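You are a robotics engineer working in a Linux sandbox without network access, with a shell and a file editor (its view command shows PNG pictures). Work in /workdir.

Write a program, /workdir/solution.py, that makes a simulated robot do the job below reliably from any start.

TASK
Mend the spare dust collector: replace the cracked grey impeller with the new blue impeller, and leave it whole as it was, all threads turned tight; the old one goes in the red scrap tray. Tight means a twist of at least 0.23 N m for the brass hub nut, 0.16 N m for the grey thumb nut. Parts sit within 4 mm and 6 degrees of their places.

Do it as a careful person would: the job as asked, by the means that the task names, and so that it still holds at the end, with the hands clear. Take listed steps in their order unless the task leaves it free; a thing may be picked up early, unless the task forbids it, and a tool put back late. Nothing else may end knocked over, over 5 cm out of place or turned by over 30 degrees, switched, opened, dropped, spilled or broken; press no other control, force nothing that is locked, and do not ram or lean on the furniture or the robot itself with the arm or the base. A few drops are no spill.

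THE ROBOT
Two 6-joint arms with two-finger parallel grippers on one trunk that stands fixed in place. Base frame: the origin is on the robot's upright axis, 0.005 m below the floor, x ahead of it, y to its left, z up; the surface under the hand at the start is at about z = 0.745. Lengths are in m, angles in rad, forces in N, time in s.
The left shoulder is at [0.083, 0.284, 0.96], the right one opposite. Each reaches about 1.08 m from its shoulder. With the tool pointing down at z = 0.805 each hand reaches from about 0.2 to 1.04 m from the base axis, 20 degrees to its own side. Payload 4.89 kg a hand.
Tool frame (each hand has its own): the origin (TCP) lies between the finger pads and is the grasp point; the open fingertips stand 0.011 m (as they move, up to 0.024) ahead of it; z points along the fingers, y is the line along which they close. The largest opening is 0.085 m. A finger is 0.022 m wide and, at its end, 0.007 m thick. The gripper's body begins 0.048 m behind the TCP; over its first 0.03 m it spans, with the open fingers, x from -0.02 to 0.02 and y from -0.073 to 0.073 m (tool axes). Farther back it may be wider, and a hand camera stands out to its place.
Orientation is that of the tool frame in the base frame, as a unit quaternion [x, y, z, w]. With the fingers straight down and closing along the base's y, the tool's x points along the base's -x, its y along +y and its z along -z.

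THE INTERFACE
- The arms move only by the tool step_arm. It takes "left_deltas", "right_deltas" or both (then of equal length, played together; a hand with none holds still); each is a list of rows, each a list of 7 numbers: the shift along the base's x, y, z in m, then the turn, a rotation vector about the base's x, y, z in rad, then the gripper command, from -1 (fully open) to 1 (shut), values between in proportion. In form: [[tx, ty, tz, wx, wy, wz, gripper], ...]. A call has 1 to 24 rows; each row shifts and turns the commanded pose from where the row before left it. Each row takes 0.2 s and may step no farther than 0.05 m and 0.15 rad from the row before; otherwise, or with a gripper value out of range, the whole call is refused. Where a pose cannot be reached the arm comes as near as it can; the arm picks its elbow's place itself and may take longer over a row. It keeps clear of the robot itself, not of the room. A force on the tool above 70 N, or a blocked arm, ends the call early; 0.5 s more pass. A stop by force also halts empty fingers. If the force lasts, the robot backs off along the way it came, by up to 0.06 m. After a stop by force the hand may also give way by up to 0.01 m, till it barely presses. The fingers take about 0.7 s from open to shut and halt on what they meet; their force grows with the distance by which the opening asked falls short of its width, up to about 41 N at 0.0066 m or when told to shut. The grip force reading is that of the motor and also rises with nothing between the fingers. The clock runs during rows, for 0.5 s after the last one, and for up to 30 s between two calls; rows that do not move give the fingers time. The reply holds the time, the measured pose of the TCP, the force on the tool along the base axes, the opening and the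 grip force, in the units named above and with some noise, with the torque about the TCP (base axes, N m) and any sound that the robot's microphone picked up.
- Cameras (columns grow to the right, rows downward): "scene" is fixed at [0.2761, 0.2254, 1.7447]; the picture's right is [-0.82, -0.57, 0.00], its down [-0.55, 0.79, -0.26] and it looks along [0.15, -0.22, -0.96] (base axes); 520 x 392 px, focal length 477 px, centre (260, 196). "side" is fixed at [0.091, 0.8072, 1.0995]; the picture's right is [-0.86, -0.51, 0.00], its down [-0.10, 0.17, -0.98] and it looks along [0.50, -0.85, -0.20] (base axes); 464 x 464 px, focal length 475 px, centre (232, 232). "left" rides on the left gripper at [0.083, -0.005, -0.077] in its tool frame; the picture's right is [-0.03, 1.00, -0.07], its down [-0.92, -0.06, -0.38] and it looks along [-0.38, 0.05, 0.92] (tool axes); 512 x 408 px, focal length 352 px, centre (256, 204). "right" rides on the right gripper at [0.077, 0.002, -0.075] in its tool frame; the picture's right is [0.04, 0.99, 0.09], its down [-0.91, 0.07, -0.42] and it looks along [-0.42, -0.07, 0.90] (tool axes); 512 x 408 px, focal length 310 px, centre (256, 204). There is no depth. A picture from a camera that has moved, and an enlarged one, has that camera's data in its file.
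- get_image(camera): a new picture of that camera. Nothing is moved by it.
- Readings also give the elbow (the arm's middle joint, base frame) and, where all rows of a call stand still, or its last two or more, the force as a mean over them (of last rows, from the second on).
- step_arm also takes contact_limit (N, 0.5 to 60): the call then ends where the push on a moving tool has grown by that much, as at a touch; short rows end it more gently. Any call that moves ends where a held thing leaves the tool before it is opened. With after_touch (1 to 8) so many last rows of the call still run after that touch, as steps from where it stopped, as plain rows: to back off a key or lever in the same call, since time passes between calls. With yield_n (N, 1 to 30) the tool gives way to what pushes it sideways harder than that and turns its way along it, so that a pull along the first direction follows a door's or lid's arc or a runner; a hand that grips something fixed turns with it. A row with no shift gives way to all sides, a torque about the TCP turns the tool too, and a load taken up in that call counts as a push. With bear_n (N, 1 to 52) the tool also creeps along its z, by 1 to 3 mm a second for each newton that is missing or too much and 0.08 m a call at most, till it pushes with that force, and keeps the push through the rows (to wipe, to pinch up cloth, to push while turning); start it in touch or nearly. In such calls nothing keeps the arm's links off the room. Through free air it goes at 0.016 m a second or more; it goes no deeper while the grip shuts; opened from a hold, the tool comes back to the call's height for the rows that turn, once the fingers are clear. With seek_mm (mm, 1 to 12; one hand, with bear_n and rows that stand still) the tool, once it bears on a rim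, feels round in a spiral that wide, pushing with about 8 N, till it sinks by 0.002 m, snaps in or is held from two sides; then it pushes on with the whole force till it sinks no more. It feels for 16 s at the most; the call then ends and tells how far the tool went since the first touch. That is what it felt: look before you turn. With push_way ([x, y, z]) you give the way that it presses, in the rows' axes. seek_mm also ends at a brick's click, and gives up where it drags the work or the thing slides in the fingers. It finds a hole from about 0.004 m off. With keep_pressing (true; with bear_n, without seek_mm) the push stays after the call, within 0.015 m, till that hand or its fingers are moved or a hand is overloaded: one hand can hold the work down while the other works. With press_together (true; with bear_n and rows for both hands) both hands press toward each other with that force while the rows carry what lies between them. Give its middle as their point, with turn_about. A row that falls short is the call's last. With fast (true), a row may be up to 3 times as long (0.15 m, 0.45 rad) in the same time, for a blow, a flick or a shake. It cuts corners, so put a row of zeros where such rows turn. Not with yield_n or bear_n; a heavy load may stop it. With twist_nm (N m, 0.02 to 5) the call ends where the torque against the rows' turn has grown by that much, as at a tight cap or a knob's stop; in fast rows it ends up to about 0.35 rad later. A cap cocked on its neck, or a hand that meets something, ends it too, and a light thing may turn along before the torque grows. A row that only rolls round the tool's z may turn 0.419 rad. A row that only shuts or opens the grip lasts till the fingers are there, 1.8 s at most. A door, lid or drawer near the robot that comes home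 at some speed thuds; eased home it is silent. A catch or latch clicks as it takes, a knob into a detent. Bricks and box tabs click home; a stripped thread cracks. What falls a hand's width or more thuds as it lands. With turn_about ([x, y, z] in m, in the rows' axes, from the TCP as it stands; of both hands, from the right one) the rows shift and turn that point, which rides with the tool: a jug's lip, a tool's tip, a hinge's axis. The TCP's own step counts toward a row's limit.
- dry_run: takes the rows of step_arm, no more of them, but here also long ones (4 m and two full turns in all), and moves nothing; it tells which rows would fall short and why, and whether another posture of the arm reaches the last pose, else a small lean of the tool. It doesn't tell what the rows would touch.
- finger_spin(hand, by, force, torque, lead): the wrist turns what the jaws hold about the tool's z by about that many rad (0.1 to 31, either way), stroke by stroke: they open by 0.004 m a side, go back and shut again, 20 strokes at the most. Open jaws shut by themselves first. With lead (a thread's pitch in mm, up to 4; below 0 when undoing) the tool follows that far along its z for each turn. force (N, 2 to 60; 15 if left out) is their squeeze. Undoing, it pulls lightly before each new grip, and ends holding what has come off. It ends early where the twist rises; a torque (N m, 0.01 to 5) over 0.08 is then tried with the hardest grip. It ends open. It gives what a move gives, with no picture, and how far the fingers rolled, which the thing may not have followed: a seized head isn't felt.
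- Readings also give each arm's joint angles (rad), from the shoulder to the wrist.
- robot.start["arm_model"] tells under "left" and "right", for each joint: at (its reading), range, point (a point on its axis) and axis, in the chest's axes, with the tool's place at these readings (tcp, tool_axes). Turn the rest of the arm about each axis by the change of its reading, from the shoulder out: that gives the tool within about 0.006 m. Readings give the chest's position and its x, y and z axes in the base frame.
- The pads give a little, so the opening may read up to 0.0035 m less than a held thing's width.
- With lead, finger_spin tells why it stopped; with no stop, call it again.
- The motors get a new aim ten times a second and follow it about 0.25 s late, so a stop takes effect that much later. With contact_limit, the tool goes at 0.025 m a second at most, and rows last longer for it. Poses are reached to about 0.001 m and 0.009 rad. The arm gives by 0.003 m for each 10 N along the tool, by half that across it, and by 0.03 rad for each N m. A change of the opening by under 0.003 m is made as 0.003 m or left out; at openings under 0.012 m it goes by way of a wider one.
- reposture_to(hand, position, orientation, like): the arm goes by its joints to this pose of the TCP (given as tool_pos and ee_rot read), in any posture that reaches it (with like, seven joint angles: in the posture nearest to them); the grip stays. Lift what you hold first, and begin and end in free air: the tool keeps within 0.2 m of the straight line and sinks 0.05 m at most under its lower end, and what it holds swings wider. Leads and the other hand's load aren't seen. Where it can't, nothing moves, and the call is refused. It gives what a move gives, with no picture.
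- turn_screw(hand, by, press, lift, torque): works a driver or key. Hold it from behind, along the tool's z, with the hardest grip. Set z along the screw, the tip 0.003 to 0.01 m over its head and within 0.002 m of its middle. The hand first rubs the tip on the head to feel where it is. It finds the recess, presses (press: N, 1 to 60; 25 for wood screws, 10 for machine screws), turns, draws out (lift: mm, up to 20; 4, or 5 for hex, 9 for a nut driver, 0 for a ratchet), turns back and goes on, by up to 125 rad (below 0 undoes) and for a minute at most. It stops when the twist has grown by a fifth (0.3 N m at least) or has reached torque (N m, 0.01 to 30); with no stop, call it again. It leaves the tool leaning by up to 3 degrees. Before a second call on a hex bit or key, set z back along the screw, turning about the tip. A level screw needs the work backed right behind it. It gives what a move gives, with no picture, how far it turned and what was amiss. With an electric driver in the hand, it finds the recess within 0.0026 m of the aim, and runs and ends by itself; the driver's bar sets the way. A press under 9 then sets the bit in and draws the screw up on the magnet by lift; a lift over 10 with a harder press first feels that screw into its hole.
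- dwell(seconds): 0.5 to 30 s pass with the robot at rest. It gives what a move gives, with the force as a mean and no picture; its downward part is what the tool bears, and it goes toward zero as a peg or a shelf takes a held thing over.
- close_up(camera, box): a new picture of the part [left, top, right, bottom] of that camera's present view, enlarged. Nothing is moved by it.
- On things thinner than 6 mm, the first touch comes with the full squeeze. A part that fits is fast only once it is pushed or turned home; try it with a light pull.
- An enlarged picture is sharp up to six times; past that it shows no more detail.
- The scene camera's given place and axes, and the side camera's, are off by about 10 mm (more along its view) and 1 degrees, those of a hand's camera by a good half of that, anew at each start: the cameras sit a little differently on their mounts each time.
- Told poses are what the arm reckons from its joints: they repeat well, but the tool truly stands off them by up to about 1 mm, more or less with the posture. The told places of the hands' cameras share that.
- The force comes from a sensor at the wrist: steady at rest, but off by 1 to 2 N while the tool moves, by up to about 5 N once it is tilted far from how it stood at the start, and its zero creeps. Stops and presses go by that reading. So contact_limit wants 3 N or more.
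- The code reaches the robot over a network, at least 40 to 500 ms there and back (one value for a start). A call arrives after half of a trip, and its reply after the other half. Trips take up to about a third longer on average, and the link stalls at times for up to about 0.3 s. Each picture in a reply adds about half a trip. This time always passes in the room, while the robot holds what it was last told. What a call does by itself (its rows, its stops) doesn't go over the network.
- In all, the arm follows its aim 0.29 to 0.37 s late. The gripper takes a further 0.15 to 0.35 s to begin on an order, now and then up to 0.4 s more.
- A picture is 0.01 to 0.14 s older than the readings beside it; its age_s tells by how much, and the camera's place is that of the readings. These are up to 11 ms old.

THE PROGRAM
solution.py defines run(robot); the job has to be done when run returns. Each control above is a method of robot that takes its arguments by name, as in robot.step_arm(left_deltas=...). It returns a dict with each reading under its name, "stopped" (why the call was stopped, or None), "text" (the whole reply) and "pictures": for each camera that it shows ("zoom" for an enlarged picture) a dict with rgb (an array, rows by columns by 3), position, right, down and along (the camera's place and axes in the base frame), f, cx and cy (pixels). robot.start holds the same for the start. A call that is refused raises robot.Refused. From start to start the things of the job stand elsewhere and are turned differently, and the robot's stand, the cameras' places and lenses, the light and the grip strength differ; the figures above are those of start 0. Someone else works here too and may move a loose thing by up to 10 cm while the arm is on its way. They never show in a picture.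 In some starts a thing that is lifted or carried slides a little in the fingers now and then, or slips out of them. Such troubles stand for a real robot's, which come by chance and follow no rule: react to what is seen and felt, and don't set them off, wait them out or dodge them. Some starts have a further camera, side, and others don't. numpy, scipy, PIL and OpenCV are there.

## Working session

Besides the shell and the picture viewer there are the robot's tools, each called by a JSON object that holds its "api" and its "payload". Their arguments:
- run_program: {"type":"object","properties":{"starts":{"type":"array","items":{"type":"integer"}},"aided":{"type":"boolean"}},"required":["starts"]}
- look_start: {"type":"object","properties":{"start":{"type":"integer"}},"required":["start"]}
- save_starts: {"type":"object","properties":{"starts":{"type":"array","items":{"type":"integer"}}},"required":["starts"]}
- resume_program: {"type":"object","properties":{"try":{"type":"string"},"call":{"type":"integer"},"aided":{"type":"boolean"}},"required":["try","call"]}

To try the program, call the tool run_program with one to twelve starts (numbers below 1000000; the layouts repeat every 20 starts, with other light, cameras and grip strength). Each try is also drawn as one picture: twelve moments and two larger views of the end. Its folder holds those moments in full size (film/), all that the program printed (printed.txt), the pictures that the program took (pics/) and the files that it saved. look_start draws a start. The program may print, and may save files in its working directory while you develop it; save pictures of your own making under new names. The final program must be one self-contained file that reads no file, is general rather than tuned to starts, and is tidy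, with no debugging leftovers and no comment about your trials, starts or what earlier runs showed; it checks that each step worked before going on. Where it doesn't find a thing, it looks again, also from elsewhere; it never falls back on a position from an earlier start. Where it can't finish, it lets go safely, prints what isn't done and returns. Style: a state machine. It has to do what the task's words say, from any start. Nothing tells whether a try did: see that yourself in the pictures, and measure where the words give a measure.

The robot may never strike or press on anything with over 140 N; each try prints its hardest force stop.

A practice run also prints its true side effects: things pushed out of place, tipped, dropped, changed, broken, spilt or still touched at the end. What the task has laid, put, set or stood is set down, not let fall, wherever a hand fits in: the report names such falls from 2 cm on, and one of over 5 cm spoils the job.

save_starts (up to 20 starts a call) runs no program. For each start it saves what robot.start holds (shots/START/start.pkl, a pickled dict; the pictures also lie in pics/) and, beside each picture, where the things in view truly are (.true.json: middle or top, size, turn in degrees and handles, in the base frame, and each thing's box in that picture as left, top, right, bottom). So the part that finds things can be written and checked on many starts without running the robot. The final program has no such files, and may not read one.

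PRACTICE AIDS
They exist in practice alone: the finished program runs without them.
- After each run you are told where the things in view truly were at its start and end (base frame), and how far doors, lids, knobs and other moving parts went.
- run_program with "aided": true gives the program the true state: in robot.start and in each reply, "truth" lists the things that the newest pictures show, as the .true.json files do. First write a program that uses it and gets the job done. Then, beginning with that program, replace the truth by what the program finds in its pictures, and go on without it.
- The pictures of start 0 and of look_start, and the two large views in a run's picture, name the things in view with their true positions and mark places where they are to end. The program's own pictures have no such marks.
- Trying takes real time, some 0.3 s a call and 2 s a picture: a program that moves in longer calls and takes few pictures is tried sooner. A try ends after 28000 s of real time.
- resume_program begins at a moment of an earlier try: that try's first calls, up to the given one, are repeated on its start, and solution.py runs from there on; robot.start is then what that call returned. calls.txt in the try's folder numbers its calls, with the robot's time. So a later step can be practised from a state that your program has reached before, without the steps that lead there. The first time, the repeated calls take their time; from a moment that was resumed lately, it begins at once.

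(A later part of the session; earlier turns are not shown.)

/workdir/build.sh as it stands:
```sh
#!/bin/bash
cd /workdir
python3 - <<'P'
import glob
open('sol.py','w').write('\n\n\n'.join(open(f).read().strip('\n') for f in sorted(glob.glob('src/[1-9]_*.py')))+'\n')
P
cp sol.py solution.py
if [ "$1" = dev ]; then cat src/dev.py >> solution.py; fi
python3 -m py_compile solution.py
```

{"api": "run_program", "payload": {"starts": [190,191,192,193,194,195,196,197,198,199,200,201]}}

```text
start 190: the program ran to its end; ended at 1142 s after 679 calls; force stops 0; side effects: none; picture: runs/025_start190/film.png
truly, at the start (base frame, m): spare dust collector case middle [0.517, 0.214, 0.802], turned -143.0 degrees; blue impeller middle [0.348, -0.059, 0.76], turned -166.0 degrees; fan guard middle [0.517, 0.214, 0.822], turned -143.0 degrees; pleated filter cassette middle [0.517, 0.214, 0.833], turned -143.0 degrees; padded grille middle [0.517, 0.214, 0.844], turned -143.0 degrees; grey thumb nut middle [0.576, 0.259, 0.851], turned -143.0 degrees; grey thumb nut middle [0.457, 0.169, 0.851], turned -143.0 degrees; red scrap tray top [0.56, -0.147, 0.754], turned 43.0 degrees; hand gel pump bottle middle [0.553, 0.475, 0.852], turned -97.0 degrees; bag of cotton pads middle [0.632, 0.622, 0.849], turned -102.0 degrees; dusting brush middle [0.74, 0.528, 0.81], turned 141.0 degrees; red scrap tray middle [0.56, -0.147, 0.765], turned -137.0 degrees; leaflet middle [0.758, 0.181, 0.882], turned -95.0 degrees
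truly, at the end (base frame, m): spare dust collector case middle [0.517, 0.214, 0.802], turned -143.0 degrees; blue impeller middle [0.514, 0.216, 0.783], turned 144.0 degrees; fan guard middle [0.517, 0.214, 0.822], turned -143.0 degrees; pleated filter cassette middle [0.517, 0.214, 0.833], turned -143.0 degrees; padded grille middle [0.518, 0.214, 0.844], turned -143.0 degrees; grey thumb nut middle [0.576, 0.259, 0.851], turned 128.0 degrees; grey thumb nut middle [0.457, 0.17, 0.851], turned 136.0 degrees; cracked grey impeller middle [0.557, -0.151, 0.764], turned -101.0 degrees; red scrap tray top [0.56, -0.147, 0.754], turned 43.0 degrees; hand gel pump bottle middle [0.553, 0.475, 0.852], turned -97.0 degrees
The dust collector is mended.

start 191: the program ran to its end; ended at 1340 s after 682 calls; force stops 0; side effects: none; picture: runs/025_start191/film.png
truly, at the start (base frame, m): spare dust collector case middle [0.459, 0.318, 0.799], turned -35.0 degrees; blue impeller middle [0.41, 0.052, 0.755], turned -50.0 degrees; fan guard middle [0.459, 0.318, 0.82], turned -35.0 degrees; pleated filter cassette middle [0.459, 0.318, 0.831], turned -35.0 degrees; padded grille middle [0.459, 0.318, 0.843], turned -35.0 degrees; grey thumb nut middle [0.396, 0.363, 0.85], turned -35.0 degrees; grey thumb nut middle [0.523, 0.273, 0.85], turned -35.0 degrees; red scrap tray top [0.506, -0.146, 0.747], turned 119.0 degrees; small spray bottle middle [0.471, 0.629, 0.856], turned 58.0 degrees; red scrap tray middle [0.506, -0.146, 0.758], turned -61.0 degrees
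truly, at the end (base frame, m): spare dust collector case middle [0.456, 0.321, 0.799], turned -37.0 degrees; blue impeller middle [0.458, 0.319, 0.778], turned -38.0 degrees; fan guard middle [0.456, 0.321, 0.82], turned -37.0 degrees; pleated filter cassette middle [0.456, 0.322, 0.831], turned -37.0 degrees; padded grille middle [0.455, 0.322, 0.843], turned -37.0 degrees; grey thumb nut middle [0.393, 0.367, 0.85], turned -26.0 degrees; grey thumb nut middle [0.518, 0.274, 0.85], turned -62.0 degrees; cracked grey impeller middle [0.508, -0.149, 0.758], turned -44.0 degrees; red scrap tray top [0.506, -0.146, 0.747], turned 119.0 degrees; small spray bottle middle [0.471, 0.629, 0.856], turned 58.0 degrees
The dust collector is mended.

start 192: the program ran to its end; ended at 1372 s after 662 calls; force stops 0; side effects: none; picture: runs/025_start192/film.png
truly, at the start (base frame, m): spare dust collector case middle [0.538, 0.224, 0.795], turned -90.0 degrees; blue impeller middle [0.424, 0.043, 0.753], turned 107.0 degrees; fan guard middle [0.538, 0.224, 0.815], turned -90.0 degrees; pleated filter cassette middle [0.538, 0.224, 0.825], turned -90.0 degrees; padded grille middle [0.538, 0.224, 0.836], turned -90.0 degrees; grey thumb nut middle [0.538, 0.297, 0.843], turned -90.0 degrees; grey thumb nut middle [0.537, 0.15, 0.843], turned -90.0 degrees; red scrap tray top [0.387, -0.156, 0.747], turned 94.0 degrees; polish remover bottle middle [0.701, 0.512, 0.811], turned 164.0 degrees; leaflet middle [0.805, 0.111, 0.87], turned -103.0 degrees; red scrap tray middle [0.387, -0.156, 0.758], turned -86.0 degrees
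truly, at the end (base frame, m): spare dust collector case middle [0.539, 0.226, 0.795], turned -91.0 degrees; blue impeller middle [0.541, 0.228, 0.776], turned 53.0 degrees; fan guard middle [0.54, 0.225, 0.815], turned -91.0 degrees; pleated filter cassette middle [0.54, 0.226, 0.825], turned -91.0 degrees; padded grille middle [0.54, 0.226, 0.836], turned -91.0 degrees; grey thumb nut middle [0.541, 0.299, 0.843], turned -69.0 degrees; grey thumb nut middle [0.538, 0.153, 0.843], turned -44.0 degrees; cracked grey impeller middle [0.388, -0.159, 0.757], turned -69.0 degrees; red scrap tray top [0.387, -0.156, 0.747], turned 94.0 degrees
The dust collector is mended.

start 193: the program ran to its end; ended at 1337 s after 712 calls; force stops 0; side effects: none; picture: runs/025_start193/film.png
truly, at the start (base frame, m): spare dust collector case middle [0.546, 0.069, 0.802], turned -70.0 degrees; blue impeller middle [0.366, 0.079, 0.758], turned -170.0 degrees; fan guard middle [0.546, 0.069, 0.823], turned -70.0 degrees; pleated filter cassette middle [0.546, 0.069, 0.834], turned -70.0 degrees; padded grille middle [0.546, 0.069, 0.846], turned -70.0 degrees; grey thumb nut middle [0.52, 0.141, 0.853], turned -70.0 degrees; grey thumb nut middle [0.572, -0.004, 0.853], turned -70.0 degrees; red scrap tray top [0.493, -0.142, 0.751], turned 99.0 degrees; red scrap tray middle [0.493, -0.142, 0.762], turned -81.0 degrees; polish remover bottle middle [0.581, 0.276, 0.816], turned -72.0 degrees; leaflet middle [0.795, 0.136, 0.88], turned -83.0 degrees
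truly, at the end (base frame, m): spare dust collector case middle [0.546, 0.069, 0.802], turned -70.0 degrees; blue impeller middle [0.543, 0.071, 0.782], turned 146.0 degrees; fan guard middle [0.547, 0.068, 0.823], turned -70.0 degrees; pleated filter cassette middle [0.545, 0.068, 0.834], turned -71.0 degrees; padded grille middle [0.547, 0.068, 0.846], turned -70.0 degrees; grey thumb nut middle [0.52, 0.141, 0.853], turned 158.0 degrees; grey thumb nut middle [0.572, -0.004, 0.853], turned -172.0 degrees; cracked grey impeller middle [0.495, -0.145, 0.762], turned -63.0 degrees; red scrap tray top [0.493, -0.142, 0.751], turned 99.0 degrees
Setback: the fingers did not close on the blue impeller
The dust collector is mended.

start 194: the program ran to its end; ended at 1367 s after 697 calls; force stops 0; side effects: none; picture: runs/025_start194/film.png
truly, at the start (base frame, m): spare dust collector case middle [0.547, 0.186, 0.791], turned -108.0 degrees; blue impeller middle [0.421, 0.019, 0.75], turned 178.0 degrees; fan guard middle [0.547, 0.186, 0.81], turned -108.0 degrees; pleated filter cassette middle [0.547, 0.186, 0.821], turned -108.0 degrees; padded grille middle [0.547, 0.186, 0.832], turned -108.0 degrees; grey thumb nut middle [0.57, 0.255, 0.839], turned -108.0 degrees; grey thumb nut middle [0.524, 0.118, 0.839], turned -108.0 degrees; red scrap tray top [0.471, -0.161, 0.743], turned 61.0 degrees; red scrap tray middle [0.471, -0.161, 0.753], turned -119.0 degrees; dusting brush middle [0.83, 0.463, 0.8], turned 76.0 degrees; leaflet middle [0.832, 0.11, 0.882], turned -88.0 degrees
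truly, at the end (base frame, m): spare dust collector case middle [0.546, 0.185, 0.791], turned -108.0 degrees; blue impeller middle [0.546, 0.188, 0.772], turned 107.0 degrees; fan guard middle [0.546, 0.184, 0.81], turned -109.0 degrees; pleated filter cassette middle [0.545, 0.184, 0.821], turned -109.0 degrees; padded grille middle [0.546, 0.186, 0.832], turned -108.0 degrees; grey thumb nut middle [0.569, 0.254, 0.839], turned 29.0 degrees; grey thumb nut middle [0.524, 0.117, 0.839], turned 85.0 degrees; cracked grey impeller middle [0.473, -0.163, 0.753], turned -83.0 degrees; red scrap tray top [0.472, -0.161, 0.743], turned 61.0 degrees
The dust collector is mended.

start 195: the program ran to its end; ended at 1465 s after 722 calls; force stops 0; side effects: none; picture: runs/025_start195/film.png
truly, at the start (base frame, m): spare dust collector case middle [0.833, 0.166, 0.791], turned -158.0 degrees; blue impeller middle [0.745, -0.154, 0.747], turned 53.0 degrees; fan guard middle [0.833, 0.166, 0.812], turned -158.0 degrees; pleated filter cassette middle [0.833, 0.166, 0.823], turned -158.0 degrees; padded grille middle [0.833, 0.166, 0.834], turned -158.0 degrees; grey thumb nut middle [0.904, 0.196, 0.842], turned -158.0 degrees; grey thumb nut middle [0.762, 0.137, 0.842], turned -158.0 degrees; red scrap tray top [0.903, -0.158, 0.741], turned 90.0 degrees; red scrap tray middle [0.903, -0.158, 0.753], turned -90.0 degrees
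truly, at the end (base frame, m): spare dust collector case middle [0.831, 0.17, 0.791], turned -160.0 degrees; blue impeller middle [0.833, 0.172, 0.771], turned 55.0 degrees; fan guard middle [0.831, 0.169, 0.812], turned -160.0 degrees; pleated filter cassette middle [0.832, 0.169, 0.823], turned -160.0 degrees; padded grille middle [0.831, 0.17, 0.834], turned -160.0 degrees; grey thumb nut middle [0.903, 0.196, 0.842], turned -110.0 degrees; grey thumb nut middle [0.759, 0.144, 0.842], turned -104.0 degrees; cracked grey impeller middle [0.9, -0.159, 0.752], turned -145.0 degrees; red scrap tray top [0.903, -0.158, 0.741], turned 90.0 degrees
The dust collector is mended.

start 196: the program ran to its end; ended at 1435 s after 675 calls; force stops 0; side effects: none; picture: runs/025_start196/film.png
truly, at the start (base frame, m): spare dust collector case middle [0.542, 0.013, 0.792], turned -82.0 degrees; blue impeller middle [0.358, -0.132, 0.748], turned -111.0 degrees; fan guard middle [0.542, 0.013, 0.813], turned -82.0 degrees; pleated filter cassette middle [0.542, 0.013, 0.824], turned -82.0 degrees; padded grille middle [0.542, 0.013, 0.836], turned -82.0 degrees; grey thumb nut middle [0.531, 0.09, 0.843], turned -82.0 degrees; grey thumb nut middle [0.552, -0.064, 0.843], turned -82.0 degrees; red scrap tray top [0.551, -0.28, 0.741], turned 97.0 degrees; bag of cotton pads middle [0.843, 0.284, 0.837], turned -85.0 degrees; leaflet middle [0.797, -0.138, 0.88], turned -89.0 degrees; red scrap tray middle [0.551, -0.28, 0.751], turned -83.0 degrees; bag of cotton pads middle [0.707, -0.549, 0.837], turned 69.0 degrees
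truly, at the end (base frame, m): spare dust collector case middle [0.541, 0.014, 0.792], turned -83.0 degrees; blue impeller middle [0.541, 0.011, 0.772], turned -83.0 degrees; fan guard middle [0.541, 0.014, 0.813], turned -83.0 degrees; pleated filter cassette middle [0.54, 0.015, 0.824], turned -82.0 degrees; padded grille middle [0.541, 0.015, 0.836], turned -83.0 degrees; grey thumb nut middle [0.531, 0.091, 0.843], turned -166.0 degrees; grey thumb nut middle [0.55, -0.063, 0.843], turned -177.0 degrees; cracked grey impeller middle [0.553, -0.283, 0.752], turned -65.0 degrees; red scrap tray top [0.551, -0.28, 0.741], turned 97.0 degrees
The dust collector is mended.

start 197: the program ran to its end; ended at 1395 s after 726 calls; force stops 0; side effects: none; picture: runs/025_start197/film.png
truly, at the start (base frame, m): spare dust collector case middle [0.476, 0.141, 0.786], turned -62.0 degrees; blue impeller middle [0.408, -0.091, 0.742], turned -137.0 degrees; fan guard middle [0.476, 0.141, 0.807], turned -62.0 degrees; pleated filter cassette middle [0.476, 0.141, 0.818], turned -62.0 degrees; padded grille middle [0.476, 0.141, 0.83], turned -62.0 degrees; grey thumb nut middle [0.44, 0.209, 0.837], turned -62.0 degrees; grey thumb nut middle [0.512, 0.073, 0.837], turned -62.0 degrees; red scrap tray top [0.665, -0.184, 0.735], turned 86.0 degrees; bag of cotton pads middle [0.505, 0.495, 0.831], turned 50.0 degrees; leaflet middle [0.744, 0.19, 0.865], turned -81.0 degrees; red scrap tray middle [0.665, -0.184, 0.745], turned -94.0 degrees
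truly, at the end (base frame, m): spare dust collector case middle [0.477, 0.141, 0.786], turned -63.0 degrees; blue impeller middle [0.475, 0.14, 0.766], turned -136.0 degrees; fan guard middle [0.477, 0.141, 0.807], turned -63.0 degrees; pleated filter cassette middle [0.476, 0.141, 0.818], turned -63.0 degrees; padded grille middle [0.477, 0.142, 0.83], turned -63.0 degrees; grey thumb nut middle [0.442, 0.21, 0.837], turned 12.0 degrees; grey thumb nut middle [0.512, 0.073, 0.837], turned 31.0 degrees; cracked grey impeller middle [0.666, -0.186, 0.746], turned -58.0 degrees; red scrap tray top [0.665, -0.184, 0.735], turned 86.0 degrees; bag of cotton pads middle [0.505, 0.495, 0.831], turned 50.0 degrees
Setback: the fingers did not close on the second thumb nut
The dust collector is mended.

start 198: the program ran to its end; ended at 1305 s after 716 calls; force stops 0; side effects: none; picture: runs/025_start198/film.png
truly, at the start (base frame, m): spare dust collector case middle [0.423, 0.149, 0.788], turned -59.0 degrees; blue impeller middle [0.382, -0.114, 0.744], turned 84.0 degrees; fan guard middle [0.423, 0.149, 0.809], turned -59.0 degrees; pleated filter cassette middle [0.423, 0.149, 0.82], turned -59.0 degrees; padded grille middle [0.423, 0.149, 0.832], turned -59.0 degrees; grey thumb nut middle [0.383, 0.214, 0.839], turned -59.0 degrees; grey thumb nut middle [0.463, 0.083, 0.839], turned -59.0 degrees; red scrap tray top [0.57, -0.147, 0.737], turned 107.0 degrees; dusting brush middle [0.565, 0.3, 0.794], turned 57.0 degrees; red scrap tray middle [0.57, -0.147, 0.748], turned -73.0 degrees
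truly, at the end (base frame, m): spare dust collector case middle [0.422, 0.148, 0.788], turned -60.0 degrees; blue impeller middle [0.422, 0.151, 0.768], turned 84.0 degrees; fan guard middle [0.422, 0.149, 0.809], turned -60.0 degrees; pleated filter cassette middle [0.423, 0.149, 0.82], turned -60.0 degrees; padded grille middle [0.422, 0.149, 0.832], turned -60.0 degrees; grey thumb nut middle [0.383, 0.215, 0.839], turned 11.0 degrees; grey thumb nut middle [0.461, 0.082, 0.839], turned 42.0 degrees; cracked grey impeller middle [0.572, -0.15, 0.748], turned -56.0 degrees; red scrap tray top [0.57, -0.147, 0.737], turned 107.0 degrees
The dust collector is mended.

start 199: the program ran to its end; ended at 1373 s after 765 calls; force stops 1, the hardest at 70 N; side effects: none; picture: runs/025_start199/film.png
truly, at the start (base frame, m): spare dust collector case middle [0.465, 0.299, 0.801], turned -93.0 degrees; blue impeller middle [0.328, -0.005, 0.757], turned 37.0 degrees; fan guard middle [0.465, 0.299, 0.822], turned -93.0 degrees; pleated filter cassette middle [0.465, 0.299, 0.833], turned -93.0 degrees; padded grille middle [0.465, 0.299, 0.845], turned -93.0 degrees; grey thumb nut middle [0.47, 0.376, 0.852], turned -93.0 degrees; grey thumb nut middle [0.461, 0.221, 0.852], turned -93.0 degrees; red scrap tray top [0.531, -0.086, 0.75], turned 100.0 degrees; red scrap tray middle [0.531, -0.086, 0.76], turned -80.0 degrees; leaflet middle [0.729, 0.342, 0.888], turned -86.0 degrees
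truly, at the end (base frame, m): spare dust collector case middle [0.463, 0.298, 0.801], turned -94.0 degrees; fan guard middle [0.464, 0.297, 0.822], turned -94.0 degrees; pleated filter cassette middle [0.463, 0.297, 0.833], turned -94.0 degrees; padded grille middle [0.463, 0.298, 0.845], turned -94.0 degrees; grey thumb nut middle [0.469, 0.375, 0.852], turned -142.0 degrees; grey thumb nut middle [0.458, 0.22, 0.852], turned 9.0 degrees; cracked grey impeller middle [0.533, -0.089, 0.761], turned -63.0 degrees; red scrap tray top [0.531, -0.086, 0.75], turned 100.0 degrees
Setback: the left arm was stopped: stopped in row 21 (left hand): the held thing left the tool; the commanded pose is now the measured one
The dust collector is mended.

start 200: the program ran to its end; ended at 1407 s after 683 calls; force stops 0; side effects: none; picture: runs/025_start200/film.png
truly, at the start (base frame, m): spare dust collector case middle [0.53, 0.168, 0.797], turned -41.0 degrees; blue impeller middle [0.35, -0.072, 0.755], turned 127.0 degrees; fan guard middle [0.53, 0.168, 0.817], turned -41.0 degrees; pleated filter cassette middle [0.53, 0.168, 0.828], turned -41.0 degrees; padded grille middle [0.53, 0.168, 0.839], turned -41.0 degrees; grey thumb nut middle [0.475, 0.216, 0.845], turned -41.0 degrees; grey thumb nut middle [0.585, 0.12, 0.845], turned -41.0 degrees; red scrap tray top [0.491, -0.174, 0.749], turned 61.0 degrees; leaflet middle [0.79, -0.033, 0.885], turned -92.0 degrees; red scrap tray middle [0.491, -0.174, 0.761], turned -119.0 degrees
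truly, at the end (base frame, m): spare dust collector case middle [0.526, 0.169, 0.797], turned -41.0 degrees; blue impeller middle [0.526, 0.172, 0.778], turned 103.0 degrees; fan guard middle [0.526, 0.17, 0.817], turned -41.0 degrees; pleated filter cassette middle [0.525, 0.17, 0.828], turned -41.0 degrees; padded grille middle [0.526, 0.17, 0.839], turned -41.0 degrees; grey thumb nut middle [0.471, 0.218, 0.845], turned -83.0 degrees; grey thumb nut middle [0.581, 0.121, 0.845], turned -77.0 degrees; cracked grey impeller middle [0.494, -0.173, 0.76], turned -11.0 degrees; red scrap tray top [0.491, -0.174, 0.749], turned 61.0 degrees
The dust collector is mended.

start 201: the program ran to its end; ended at 1270 s after 726 calls; force stops 0; side effects: none; picture: runs/025_start201/film.png
truly, at the start (base frame, m): spare dust collector case middle [0.436, 0.116, 0.799], turned -94.0 degrees; blue impeller middle [0.46, -0.198, 0.757], turned -105.0 degrees; fan guard middle [0.436, 0.116, 0.82], turned -94.0 degrees; pleated filter cassette middle [0.436, 0.116, 0.831], turned -94.0 degrees; padded grille middle [0.436, 0.116, 0.842], turned -94.0 degrees; grey thumb nut middle [0.442, 0.191, 0.849], turned -94.0 degrees; grey thumb nut middle [0.431, 0.041, 0.849], turned -94.0 degrees; red scrap tray top [0.62, -0.216, 0.75], turned 90.0 degrees; red scrap tray middle [0.62, -0.216, 0.762], turned -90.0 degrees; leaflet middle [0.752, 0.139, 0.883], turned -74.0 degrees; polish remover bottle middle [0.855, -0.193, 0.814], turned 66.0 degrees
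truly, at the end (base frame, m): spare dust collector case middle [0.435, 0.116, 0.799], turned -94.0 degrees; blue impeller middle [0.434, 0.114, 0.78], turned -94.0 degrees; fan guard middle [0.435, 0.115, 0.82], turned -94.0 degrees; pleated filter cassette middle [0.435, 0.115, 0.831], turned -94.0 degrees; padded grille middle [0.436, 0.116, 0.842], turned -94.0 degrees; grey thumb nut middle [0.44, 0.191, 0.849], turned -19.0 degrees; grey thumb nut middle [0.43, 0.041, 0.849], turned -42.0 degrees; cracked grey impeller middle [0.621, -0.218, 0.761], turned -54.0 degrees; red scrap tray top [0.62, -0.216, 0.75], turned 90.0 degrees
Setback: the fan guard slipped out of the fingers
Setback: the hub nut is no longer where it was
The dust collector is mended.
```

```bash
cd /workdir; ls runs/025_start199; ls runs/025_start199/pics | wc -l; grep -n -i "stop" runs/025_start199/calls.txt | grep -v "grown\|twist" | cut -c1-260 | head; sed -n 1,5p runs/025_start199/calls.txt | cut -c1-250
```

```text
calls.txt
film
film.png
pics
printed.txt
solution.py
158
1 1.5 s step_arm
2 3.2 s step_arm
3 4.2 s step_arm
4 8.3 s step_arm
5 8.4 s get_image
```

View /workdir/runs/025_start199/film.png

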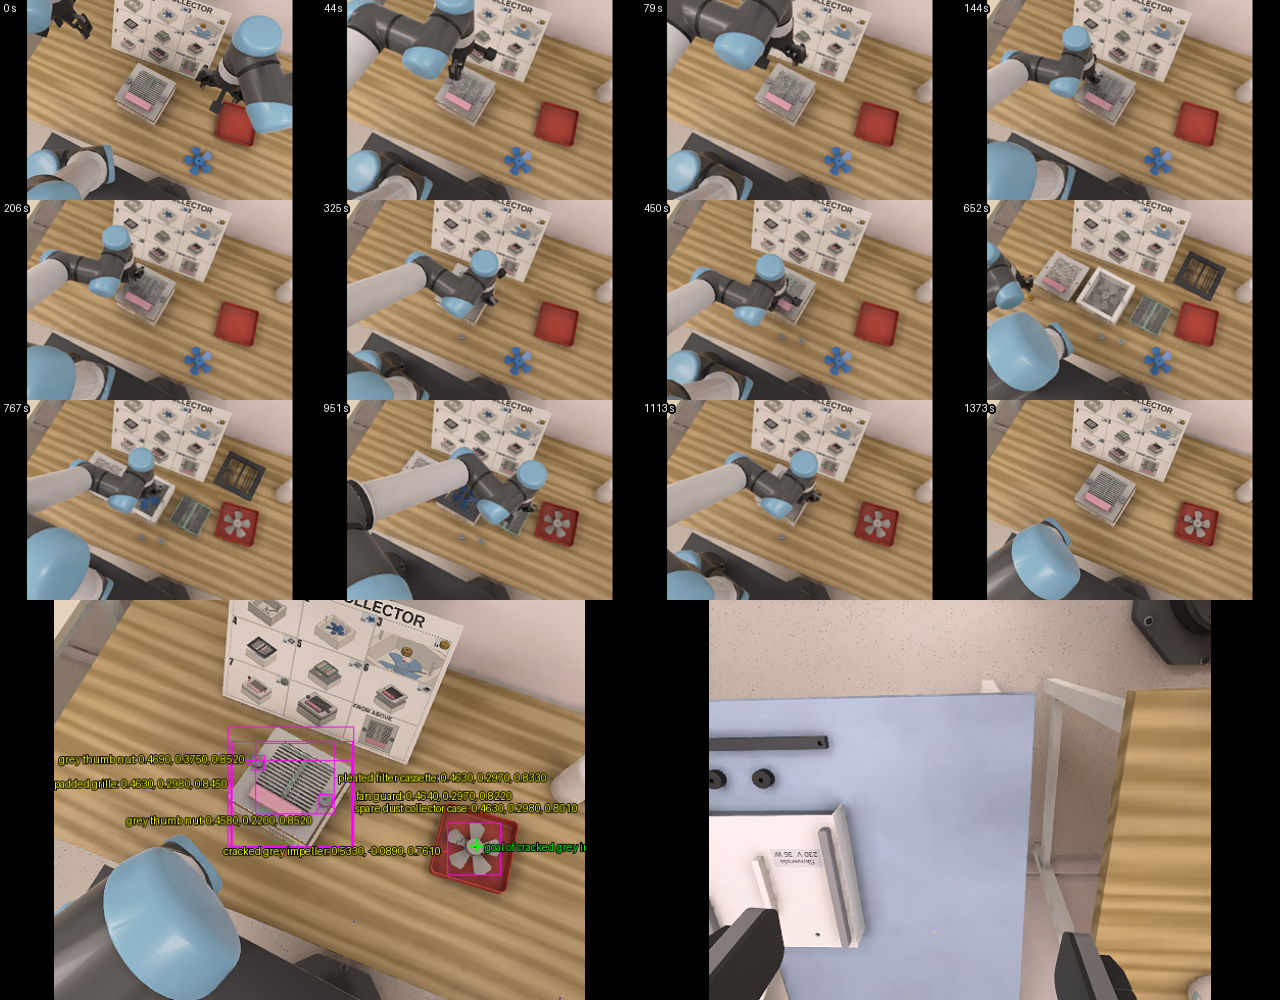

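```bash
cd /workdir && cat runs/025_start199/printed.txt | cut -c1-200; ls runs/025_start199/pics | grep png | tr '\n' ' '; cat mont.py; awk '{if(NR>1){d=$2-p; if($4=="step_arm" && d>6) print $1,$2,d}; p=$2}' runs/025_start199/calls.txt | tr '\n' ';' | cut -c1-1200
```

```text
Setback: the left arm was stopped: stopped in row 21 (left hand): the held thing left the tool; the commanded pose is now the measured one
The dust collector is mended.
000_left.png 000_right.png 000_scene.png 000_side.png 006_scene.png 013_left.png 017_left.png 023_left.png 030_left.png 037_left.png 044_left.png 058_left.png 061_left.png 066_left.png 071_left.png 076_left.png 081_left.png 082_scene.png 085_left.png 091_left.png 094_left.png 158_left.png 162_left.png 165_left.png 227_left.png 229_left.png 235_left.png 238_left.png 242_left.png 245_left.png 248_left.png 252_left.png 259_left.png 272_left.png 278_left.png 280_left.png 292_left.png 297_left.png 300_left.png 312_left.png 318_left.png 321_left.png 335_left.png 341_left.png 343_left.png 396_left.png 402_left.png 405_left.png 415_left.png 421_left.png 425_left.png 427_left.png 440_left.png 448_left.png 453_left.png 455_left.png 466_left.png 538_left.png 546_left.png 548_left.png 558_left.png 570_left.png 576_left.png 578_left.png 587_left.png 596_left.png 601_left.png 604_left.png 616_left.png 627_left.png 633_left.png 635_left.png 649_left.png 728_left.png 732_left.png 734_left.png 743_left.png 818_left.png 823_left.png import sys,cv2,numpy as np
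def mont(files,out,cols=3,W=520,H=408):
    ims=[]
    for f in files:
        im=cv2.imread(f) if isinstance(f,str) else f
        k=min(W/im.shape[1],H/im.shape[0])
        im=cv2.resize(im,None,fx=k,fy=k,interpolation=cv2.INTER_AREA if k<1 else cv2.INTER_CUBIC)
        c=np.zeros((H,W,3),np.uint8); c[:min(H,im.shape[0]),:min(W,im.shape[1])]=im[:H,:W]
        if isinstance(f,str): cv2.putText(c,f.split('/')[-1][:-4],(3,14),0,0.45,(0,255,255),1)
        ims.append(c)
    cols=min(cols,len(ims))
    while len(ims)%cols: ims.append(ims[0]*0)
    cv2.imwrite(out,np.vstack([np.hstack(ims[i:i+cols]) for i in range(0,len(ims),cols)]))
if __name__=='__main__':
    import os
    mont(sys.argv[1:],'v/m.png',int(os.environ.get('C',3)),int(os.environ.get('W',520)),int(os.environ.get('H',408)))
69 129.6 18.2;461 855.3 7.5;467 874.9 6.8;641 1159.7 6.4;
```

```bash
cd /workdir && P=runs/025_start199/pics; C=4 W=320 H=255 python3 mont.py $P/{227,229,235,238,242,245,248,252,448,538,570,596}_left.png
```

```text
(no output)
```

View /workdir/v/m.png

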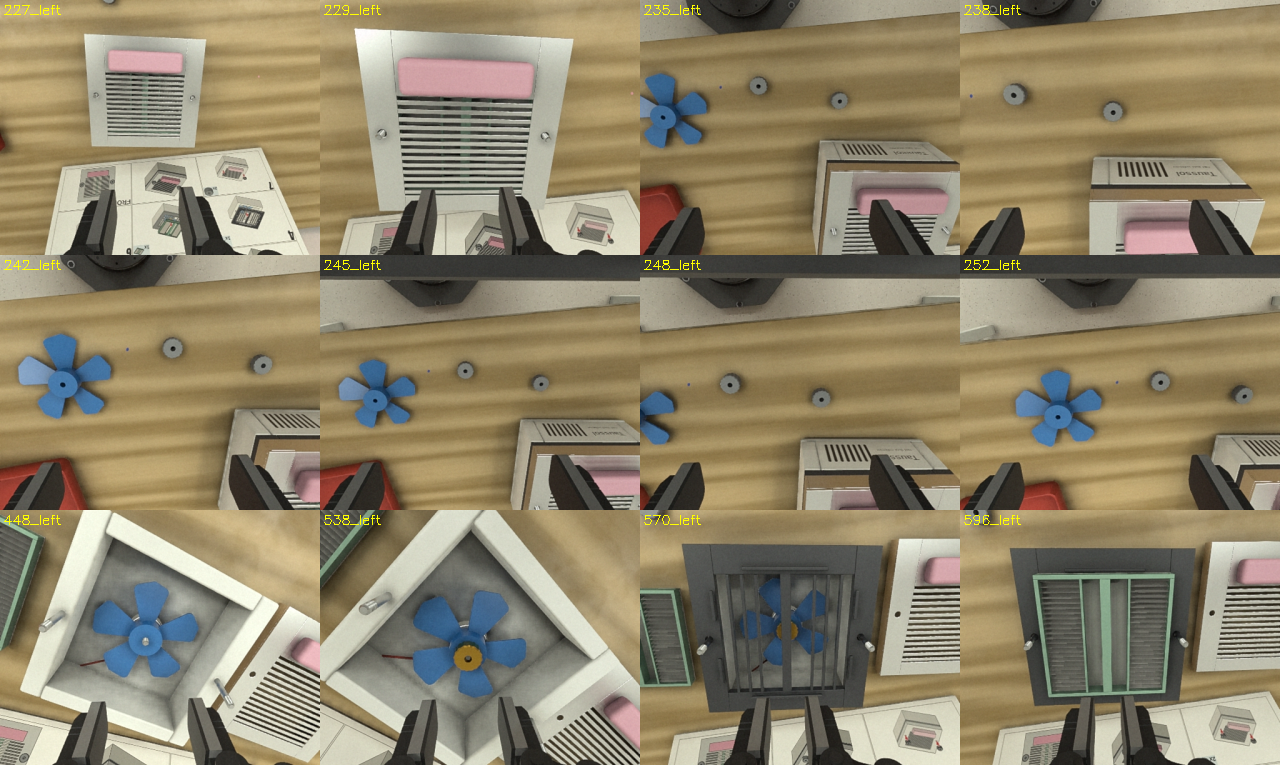

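```bash
cd /workdir && grep -n "^INJECT\|^AWKWARD\|^BACKON" src/dev.py && ./build.sh dev
```

```text
6:INJECT = {}
96:AWKWARD = 0
119:BACKON = 0
```

{"api": "run_program", "payload": {"starts": [199,202,203,204,205,206,207,208,209,210,211,212], "aided": true}}

```text
start 199: the program ran to its end; ended at 1453 s after 788 calls; force stops 0; side effects: none; picture: runs/026_start199/film.png
truly, at the start (base frame, m): spare dust collector case middle [0.465, 0.299, 0.801], turned -93.0 degrees; blue impeller middle [0.328, -0.005, 0.757], turned 37.0 degrees; fan guard middle [0.465, 0.299, 0.822], turned -93.0 degrees; pleated filter cassette middle [0.465, 0.299, 0.833], turned -93.0 degrees; padded grille middle [0.465, 0.299, 0.845], turned -93.0 degrees; grey thumb nut middle [0.47, 0.376, 0.852], turned -93.0 degrees; grey thumb nut middle [0.461, 0.221, 0.852], turned -93.0 degrees; red scrap tray top [0.531, -0.086, 0.75], turned 100.0 degrees; red scrap tray middle [0.531, -0.086, 0.76], turned -80.0 degrees; leaflet middle [0.729, 0.342, 0.888], turned -86.0 degrees
truly, at the end (base frame, m): spare dust collector case middle [0.462, 0.297, 0.801], turned -94.0 degrees; fan guard middle [0.462, 0.297, 0.822], turned -94.0 degrees; pleated filter cassette middle [0.463, 0.298, 0.833], turned -94.0 degrees; padded grille middle [0.463, 0.296, 0.845], turned -95.0 degrees; grey thumb nut middle [0.468, 0.374, 0.852], turned -145.0 degrees; grey thumb nut middle [0.457, 0.22, 0.852], turned -110.0 degrees; cracked grey impeller middle [0.531, -0.088, 0.761], turned -63.0 degrees; red scrap tray top [0.531, -0.086, 0.75], turned 100.0 degrees
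stopped in row 8 (left hand): the held thing left the tool; the commanded pose i
grille did not come to rest where it should
stopped in row 4 (left hand): the held thing left the tool; the commanded pose i
The dust collector is mended.

start 202: the program ran to its end; ended at 1319 s after 738 calls; force stops 0; side effects: none; picture: runs/026_start202/film.png
truly, at the start (base frame, m): spare dust collector case middle [0.518, 0.125, 0.785], turned -99.0 degrees; blue impeller middle [0.493, -0.042, 0.743], turned 65.0 degrees; fan guard middle [0.518, 0.125, 0.805], turned -99.0 degrees; pleated filter cassette middle [0.518, 0.125, 0.816], turned -99.0 degrees; padded grille middle [0.518, 0.125, 0.827], turned -99.0 degrees; grey thumb nut middle [0.53, 0.198, 0.834], turned -99.0 degrees; grey thumb nut middle [0.506, 0.052, 0.834], turned -99.0 degrees; red scrap tray top [0.603, -0.236, 0.737], turned 72.0 degrees; red scrap tray middle [0.603, -0.236, 0.747], turned -108.0 degrees; small spray bottle middle [0.663, 0.571, 0.845], turned -168.0 degrees; bag of cotton pads middle [0.893, -0.259, 0.833], turned -24.0 degrees; leaflet middle [0.787, 0.178, 0.87], turned -93.0 degrees
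truly, at the end (base frame, m): spare dust collector case middle [0.516, 0.123, 0.785], turned -100.0 degrees; blue impeller middle [0.519, 0.124, 0.766], turned 43.0 degrees; fan guard middle [0.517, 0.122, 0.805], turned -100.0 degrees; pleated filter cassette middle [0.517, 0.121, 0.816], turned -100.0 degrees; padded grille middle [0.516, 0.123, 0.827], turned -100.0 degrees; grey thumb nut middle [0.529, 0.195, 0.834], turned 10.0 degrees; grey thumb nut middle [0.503, 0.05, 0.834], turned 8.0 degrees; cracked grey impeller middle [0.605, -0.239, 0.747], turned -73.0 degrees; red scrap tray top [0.603, -0.236, 0.737], turned 72.0 degrees
filter slipped out of the fingers
The dust collector is mended.

start 203: the program ran to its end; ended at 1343 s after 657 calls; force stops 0; side effects: none; picture: runs/026_start203/film.png
truly, at the start (base frame, m): spare dust collector case middle [0.477, 0.14, 0.79], turned -131.0 degrees; blue impeller middle [0.367, -0.085, 0.748], turned -42.0 degrees; fan guard middle [0.477, 0.14, 0.81], turned -131.0 degrees; pleated filter cassette middle [0.477, 0.14, 0.821], turned -131.0 degrees; padded grille middle [0.477, 0.14, 0.832], turned -131.0 degrees; grey thumb nut middle [0.525, 0.196, 0.838], turned -131.0 degrees; grey thumb nut middle [0.429, 0.085, 0.838], turned -131.0 degrees; red scrap tray top [0.54, -0.189, 0.742], turned 94.0 degrees; bag of cotton pads middle [0.566, 0.427, 0.838], turned 168.0 degrees; red scrap tray middle [0.54, -0.189, 0.754], turned -86.0 degrees; leaflet middle [0.759, 0.069, 0.874], turned -89.0 degrees; dusting brush middle [0.799, 0.404, 0.798], turned -46.0 degrees
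truly, at the end (base frame, m): spare dust collector case middle [0.476, 0.141, 0.79], turned -131.0 degrees; blue impeller middle [0.478, 0.138, 0.771], turned -59.0 degrees; fan guard middle [0.476, 0.14, 0.81], turned -131.0 degrees; pleated filter cassette middle [0.475, 0.141, 0.82], turned -131.0 degrees; padded grille middle [0.476, 0.141, 0.832], turned -130.0 degrees; grey thumb nut middle [0.524, 0.196, 0.838], turned -140.0 degrees; grey thumb nut middle [0.428, 0.085, 0.838], turned -126.0 degrees; cracked grey impeller middle [0.537, -0.19, 0.752], turned -140.0 degrees; red scrap tray top [0.54, -0.189, 0.742], turned 94.0 degrees; polish remover bottle middle [0.477, -0.474, 0.806], turned -23.0 degrees
The dust collector is mended.

start 204: the program ran to its end; ended at 1373 s after 730 calls; force stops 0; side effects: none; picture: runs/026_start204/film.png
truly, at the start (base frame, m): spare dust collector case middle [0.561, 0.111, 0.784], turned -45.0 degrees; blue impeller middle [0.438, -0.217, 0.741], turned -104.0 degrees; fan guard middle [0.561, 0.111, 0.805], turned -45.0 degrees; pleated filter cassette middle [0.561, 0.111, 0.816], turned -45.0 degrees; padded grille middle [0.561, 0.111, 0.827], turned -45.0 degrees; grey thumb nut middle [0.508, 0.165, 0.834], turned -45.0 degrees; grey thumb nut middle [0.614, 0.057, 0.834], turned -45.0 degrees; red scrap tray top [0.618, -0.194, 0.735], turned 96.0 degrees; small spray bottle middle [0.728, -0.425, 0.843], turned 178.0 degrees; red scrap tray middle [0.618, -0.194, 0.746], turned -84.0 degrees; leaflet middle [0.88, -0.05, 0.871], turned -82.0 degrees; polish remover bottle middle [0.966, -0.422, 0.799], turned 25.0 degrees
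truly, at the end (base frame, m): spare dust collector case middle [0.561, 0.111, 0.784], turned -45.0 degrees; blue impeller middle [0.559, 0.109, 0.764], turned -118.0 degrees; fan guard middle [0.561, 0.112, 0.804], turned -45.0 degrees; pleated filter cassette middle [0.562, 0.113, 0.816], turned -45.0 degrees; padded grille middle [0.561, 0.112, 0.827], turned -45.0 degrees; grey thumb nut middle [0.508, 0.165, 0.834], turned 87.0 degrees; grey thumb nut middle [0.613, 0.058, 0.834], turned 63.0 degrees; cracked grey impeller middle [0.618, -0.197, 0.745], turned -66.0 degrees; red scrap tray top [0.618, -0.194, 0.735], turned 96.0 degrees
The dust collector is mended.

start 205: the program ran to its end; ended at 1626 s after 863 calls; force stops 0; side effects: none; picture: runs/026_start205/film.png
truly, at the start (base frame, m): spare dust collector case middle [0.437, 0.123, 0.786], turned -66.0 degrees; blue impeller middle [0.347, -0.1, 0.742], turned 5.0 degrees; fan guard middle [0.437, 0.123, 0.806], turned -66.0 degrees; pleated filter cassette middle [0.437, 0.123, 0.818], turned -66.0 degrees; padded grille middle [0.437, 0.123, 0.829], turned -66.0 degrees; grey thumb nut middle [0.406, 0.193, 0.837], turned -66.0 degrees; grey thumb nut middle [0.468, 0.052, 0.837], turned -66.0 degrees; red scrap tray top [0.497, -0.24, 0.735], turned 91.0 degrees; hand gel pump bottle middle [0.473, 0.473, 0.833], turned -1.0 degrees; red scrap tray middle [0.497, -0.24, 0.747], turned -89.0 degrees; dusting brush middle [0.744, -0.309, 0.791], turned -13.0 degrees; leaflet middle [0.699, 0.132, 0.874], turned -88.0 degrees
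truly, at the end (base frame, m): spare dust collector case middle [0.436, 0.125, 0.786], turned -67.0 degrees; blue impeller middle [0.44, 0.126, 0.765], turned 5.0 degrees; fan guard middle [0.437, 0.126, 0.806], turned -67.0 degrees; pleated filter cassette middle [0.436, 0.127, 0.818], turned -67.0 degrees; padded grille middle [0.436, 0.126, 0.829], turned -67.0 degrees; grey thumb nut middle [0.406, 0.196, 0.837], turned -112.0 degrees; grey thumb nut middle [0.467, 0.054, 0.837], turned -93.0 degrees; cracked grey impeller middle [0.496, -0.244, 0.746], turned -72.0 degrees; red scrap tray top [0.497, -0.24, 0.735], turned 91.0 degrees; hand gel pump bottle middle [0.473, 0.473, 0.833], turned -1.0 degrees
fan guard slipped out of the fingers
stopped in row 6 (left hand): the held thing left the tool; the commanded pose i
stopped in row 6 (left hand): the held thing left the tool; the commanded pose i
fan guard slipped out of the fingers
The dust collector is mended.

start 206: the program ran to its end; ended at 1271 s after 686 calls; force stops 0; side effects: none; picture: runs/026_start206/film.png
truly, at the start (base frame, m): spare dust collector case middle [0.498, 0.276, 0.786], turned -70.0 degrees; blue impeller middle [0.533, 0.042, 0.744], turned 143.0 degrees; fan guard middle [0.498, 0.276, 0.806], turned -70.0 degrees; pleated filter cassette middle [0.498, 0.276, 0.817], turned -70.0 degrees; padded grille middle [0.498, 0.276, 0.828], turned -70.0 degrees; grey thumb nut middle [0.472, 0.346, 0.835], turned -70.0 degrees; grey thumb nut middle [0.523, 0.206, 0.835], turned -70.0 degrees; red scrap tray top [0.544, -0.192, 0.737], turned 94.0 degrees; red scrap tray middle [0.544, -0.192, 0.748], turned -86.0 degrees
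truly, at the end (base frame, m): spare dust collector case middle [0.496, 0.277, 0.786], turned -70.0 degrees; blue impeller middle [0.495, 0.278, 0.766], turned 145.0 degrees; fan guard middle [0.498, 0.276, 0.806], turned -70.0 degrees; pleated filter cassette middle [0.498, 0.277, 0.817], turned -70.0 degrees; padded grille middle [0.497, 0.278, 0.828], turned -70.0 degrees; grey thumb nut middle [0.471, 0.347, 0.835], turned 36.0 degrees; grey thumb nut middle [0.522, 0.207, 0.835], turned 56.0 degrees; cracked grey impeller middle [0.545, -0.195, 0.747], turned -69.0 degrees; red scrap tray top [0.544, -0.192, 0.737], turned 94.0 degrees; small spray bottle middle [0.503, -0.48, 0.845], turned 169.0 degrees
grille is no longer where it was
The dust collector is mended.

start 207: the program ran to its end; ended at 1287 s after 720 calls; force stops 0; side effects: none; picture: runs/026_start207/film.png
truly, at the start (base frame, m): spare dust collector case middle [0.603, 0.147, 0.799], turned -125.0 degrees; blue impeller middle [0.486, -0.26, 0.754], turned 10.0 degrees; fan guard middle [0.603, 0.147, 0.82], turned -125.0 degrees; pleated filter cassette middle [0.603, 0.147, 0.831], turned -125.0 degrees; padded grille middle [0.603, 0.147, 0.843], turned -125.0 degrees; grey thumb nut middle [0.648, 0.21, 0.85], turned -125.0 degrees; grey thumb nut middle [0.559, 0.083, 0.85], turned -125.0 degrees; red scrap tray top [0.669, -0.241, 0.748], turned 80.0 degrees; red scrap tray middle [0.669, -0.241, 0.759], turned -100.0 degrees; leaflet middle [0.883, -0.035, 0.884], turned -89.0 degrees
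truly, at the end (base frame, m): spare dust collector case middle [0.603, 0.146, 0.799], turned -125.0 degrees; blue impeller middle [0.606, 0.147, 0.778], turned 18.0 degrees; fan guard middle [0.603, 0.146, 0.82], turned -125.0 degrees; pleated filter cassette middle [0.602, 0.147, 0.831], turned -125.0 degrees; padded grille middle [0.603, 0.146, 0.843], turned -126.0 degrees; grey thumb nut middle [0.648, 0.21, 0.85], turned 111.0 degrees; grey thumb nut middle [0.558, 0.083, 0.85], turned 132.0 degrees; cracked grey impeller middle [0.665, -0.242, 0.759], turned -136.0 degrees; red scrap tray top [0.669, -0.241, 0.748], turned 80.0 degrees
The dust collector is mended.

start 208: the program ran to its end; ended at 1402 s after 736 calls; force stops 0; side effects: none; picture: runs/026_start208/film.png
truly, at the start (base frame, m): spare dust collector case middle [0.474, 0.152, 0.793], turned -87.0 degrees; blue impeller middle [0.5, -0.027, 0.75], turned 104.0 degrees; fan guard middle [0.474, 0.152, 0.814], turned -87.0 degrees; pleated filter cassette middle [0.474, 0.152, 0.825], turned -87.0 degrees; padded grille middle [0.474, 0.152, 0.837], turned -87.0 degrees; grey thumb nut middle [0.471, 0.229, 0.844], turned -87.0 degrees; grey thumb nut middle [0.478, 0.076, 0.844], turned -87.0 degrees; red scrap tray top [0.481, -0.298, 0.743], turned 112.0 degrees; small spray bottle middle [0.553, 0.43, 0.851], turned -94.0 degrees; leaflet middle [0.787, -0.084, 0.872], turned -84.0 degrees; hand gel pump bottle middle [0.698, 0.293, 0.841], turned -117.0 degrees; red scrap tray middle [0.481, -0.298, 0.753], turned -68.0 degrees
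truly, at the end (base frame, m): spare dust collector case middle [0.473, 0.155, 0.793], turned -88.0 degrees; blue impeller middle [0.475, 0.157, 0.773], turned 55.0 degrees; fan guard middle [0.474, 0.155, 0.814], turned -89.0 degrees; pleated filter cassette middle [0.473, 0.155, 0.825], turned -88.0 degrees; padded grille middle [0.473, 0.155, 0.837], turned -88.0 degrees; grey thumb nut middle [0.471, 0.232, 0.844], turned 112.0 degrees; grey thumb nut middle [0.475, 0.078, 0.844], turned 132.0 degrees; cracked grey impeller middle [0.478, -0.302, 0.754], turned -123.0 degrees; red scrap tray top [0.481, -0.298, 0.743], turned 112.0 degrees
The dust collector is mended.

start 209: the program ran to its end; ended at 1291 s after 757 calls; force stops 0; side effects: none; picture: runs/026_start209/film.png
truly, at the start (base frame, m): spare dust collector case middle [0.424, 0.166, 0.786], turned -71.0 degrees; blue impeller middle [0.377, -0.069, 0.743], turned -142.0 degrees; fan guard middle [0.424, 0.166, 0.807], turned -71.0 degrees; pleated filter cassette middle [0.424, 0.166, 0.818], turned -71.0 degrees; padded grille middle [0.424, 0.166, 0.829], turned -71.0 degrees; grey thumb nut middle [0.4, 0.237, 0.836], turned -71.0 degrees; grey thumb nut middle [0.448, 0.094, 0.836], turned -71.0 degrees; red scrap tray top [0.564, -0.205, 0.736], turned 102.0 degrees; bag of cotton pads middle [0.658, 0.538, 0.832], turned 173.0 degrees; red scrap tray middle [0.564, -0.205, 0.747], turned -78.0 degrees; leaflet middle [0.779, 0.159, 0.863], turned -70.0 degrees
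truly, at the end (base frame, m): spare dust collector case middle [0.422, 0.168, 0.786], turned -72.0 degrees; blue impeller middle [0.419, 0.167, 0.766], turned -145.0 degrees; fan guard middle [0.422, 0.169, 0.807], turned -72.0 degrees; pleated filter cassette middle [0.421, 0.169, 0.818], turned -72.0 degrees; padded grille middle [0.422, 0.169, 0.829], turned -73.0 degrees; grey thumb nut middle [0.399, 0.24, 0.836], turned -156.0 degrees; grey thumb nut middle [0.445, 0.096, 0.836], turned -139.0 degrees; cracked grey impeller middle [0.567, -0.208, 0.747], turned -61.0 degrees; red scrap tray top [0.564, -0.205, 0.736], turned 102.0 degrees
The dust collector is mended.

start 210: the program ran to its end; ended at 1257 s after 672 calls; force stops 0; side effects: none; picture: runs/026_start210/film.png
truly, at the start (base frame, m): spare dust collector case middle [0.517, 0.214, 0.802], turned -143.0 degrees; blue impeller middle [0.348, -0.059, 0.76], turned -166.0 degrees; fan guard middle [0.517, 0.214, 0.822], turned -143.0 degrees; pleated filter cassette middle [0.517, 0.214, 0.833], turned -143.0 degrees; padded grille middle [0.517, 0.214, 0.844], turned -143.0 degrees; grey thumb nut middle [0.576, 0.259, 0.851], turned -143.0 degrees; grey thumb nut middle [0.457, 0.169, 0.851], turned -143.0 degrees; red scrap tray top [0.56, -0.147, 0.754], turned 43.0 degrees; hand gel pump bottle middle [0.553, 0.475, 0.852], turned -97.0 degrees; bag of cotton pads middle [0.632, 0.622, 0.849], turned -102.0 degrees; dusting brush middle [0.74, 0.528, 0.81], turned 141.0 degrees; red scrap tray middle [0.56, -0.147, 0.765], turned -137.0 degrees; leaflet middle [0.758, 0.181, 0.882], turned -95.0 degrees
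truly, at the end (base frame, m): spare dust collector case middle [0.515, 0.212, 0.802], turned -143.0 degrees; blue impeller middle [0.512, 0.213, 0.783], turned 144.0 degrees; fan guard middle [0.515, 0.211, 0.822], turned -143.0 degrees; pleated filter cassette middle [0.514, 0.21, 0.833], turned -143.0 degrees; padded grille middle [0.514, 0.21, 0.844], turned -143.0 degrees; grey thumb nut middle [0.574, 0.256, 0.851], turned 120.0 degrees; grey thumb nut middle [0.455, 0.167, 0.851], turned 66.0 degrees; cracked grey impeller middle [0.56, -0.15, 0.764], turned -101.0 degrees; red scrap tray top [0.56, -0.147, 0.754], turned 43.0 degrees; hand gel pump bottle middle [0.553, 0.475, 0.852], turned -97.0 degrees
The dust collector is mended.

start 211: the program ran to its end; ended at 1513 s after 905 calls; force stops 0; side effects: none; picture: runs/026_start211/film.png
truly, at the start (base frame, m): spare dust collector case middle [0.459, 0.318, 0.799], turned -35.0 degrees; blue impeller middle [0.41, 0.052, 0.755], turned -50.0 degrees; fan guard middle [0.459, 0.318, 0.82], turned -35.0 degrees; pleated filter cassette middle [0.459, 0.318, 0.831], turned -35.0 degrees; padded grille middle [0.459, 0.318, 0.843], turned -35.0 degrees; grey thumb nut middle [0.396, 0.363, 0.85], turned -35.0 degrees; grey thumb nut middle [0.523, 0.273, 0.85], turned -35.0 degrees; red scrap tray top [0.506, -0.146, 0.747], turned 119.0 degrees; small spray bottle middle [0.471, 0.629, 0.856], turned 58.0 degrees; leaflet middle [0.724, 0.006, 0.867], turned -88.0 degrees; red scrap tray middle [0.506, -0.146, 0.758], turned -61.0 degrees
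truly, at the end (base frame, m): spare dust collector case middle [0.457, 0.316, 0.799], turned -36.0 degrees; blue impeller middle [0.459, 0.315, 0.778], turned -37.0 degrees; fan guard middle [0.458, 0.316, 0.82], turned -37.0 degrees; pleated filter cassette middle [0.457, 0.316, 0.831], turned -37.0 degrees; padded grille middle [0.456, 0.317, 0.843], turned -37.0 degrees; grey thumb nut middle [0.394, 0.363, 0.85], turned -9.0 degrees; grey thumb nut middle [0.52, 0.27, 0.85], turned 130.0 degrees; cracked grey impeller middle [0.507, -0.148, 0.758], turned -43.0 degrees; red scrap tray top [0.505, -0.146, 0.747], turned 119.0 degrees; small spray bottle middle [0.471, 0.629, 0.856], turned 58.0 degrees
stopped in row 5 (left hand): the held thing left the tool; the commanded pose i
second thumb nut slipped out of the fingers
The dust collector is mended.

start 212: the program ran to its end; ended at 1209 s after 678 calls; force stops 0; side effects: none; picture: runs/026_start212/film.png
truly, at the start (base frame, m): spare dust collector case middle [0.538, 0.224, 0.795], turned -90.0 degrees; blue impeller middle [0.424, 0.043, 0.753], turned 107.0 degrees; fan guard middle [0.538, 0.224, 0.815], turned -90.0 degrees; pleated filter cassette middle [0.538, 0.224, 0.825], turned -90.0 degrees; padded grille middle [0.538, 0.224, 0.836], turned -90.0 degrees; grey thumb nut middle [0.538, 0.297, 0.843], turned -90.0 degrees; grey thumb nut middle [0.537, 0.15, 0.843], turned -90.0 degrees; red scrap tray top [0.387, -0.156, 0.747], turned 94.0 degrees; polish remover bottle middle [0.701, 0.512, 0.811], turned 164.0 degrees; leaflet middle [0.805, 0.111, 0.87], turned -103.0 degrees; red scrap tray middle [0.387, -0.156, 0.758], turned -86.0 degrees
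truly, at the end (base frame, m): spare dust collector case middle [0.536, 0.223, 0.795], turned -93.0 degrees; blue impeller middle [0.539, 0.225, 0.776], turned 51.0 degrees; fan guard middle [0.537, 0.223, 0.815], turned -93.0 degrees; pleated filter cassette middle [0.536, 0.223, 0.825], turned -93.0 degrees; padded grille middle [0.537, 0.223, 0.836], turned -93.0 degrees; grey thumb nut middle [0.54, 0.296, 0.843], turned -55.0 degrees; grey thumb nut middle [0.533, 0.15, 0.843], turned -35.0 degrees; cracked grey impeller middle [0.386, -0.16, 0.757], turned -69.0 degrees; red scrap tray top [0.387, -0.156, 0.747], turned 94.0 degrees
blue impeller is no longer where it was
The dust collector is mended.
```

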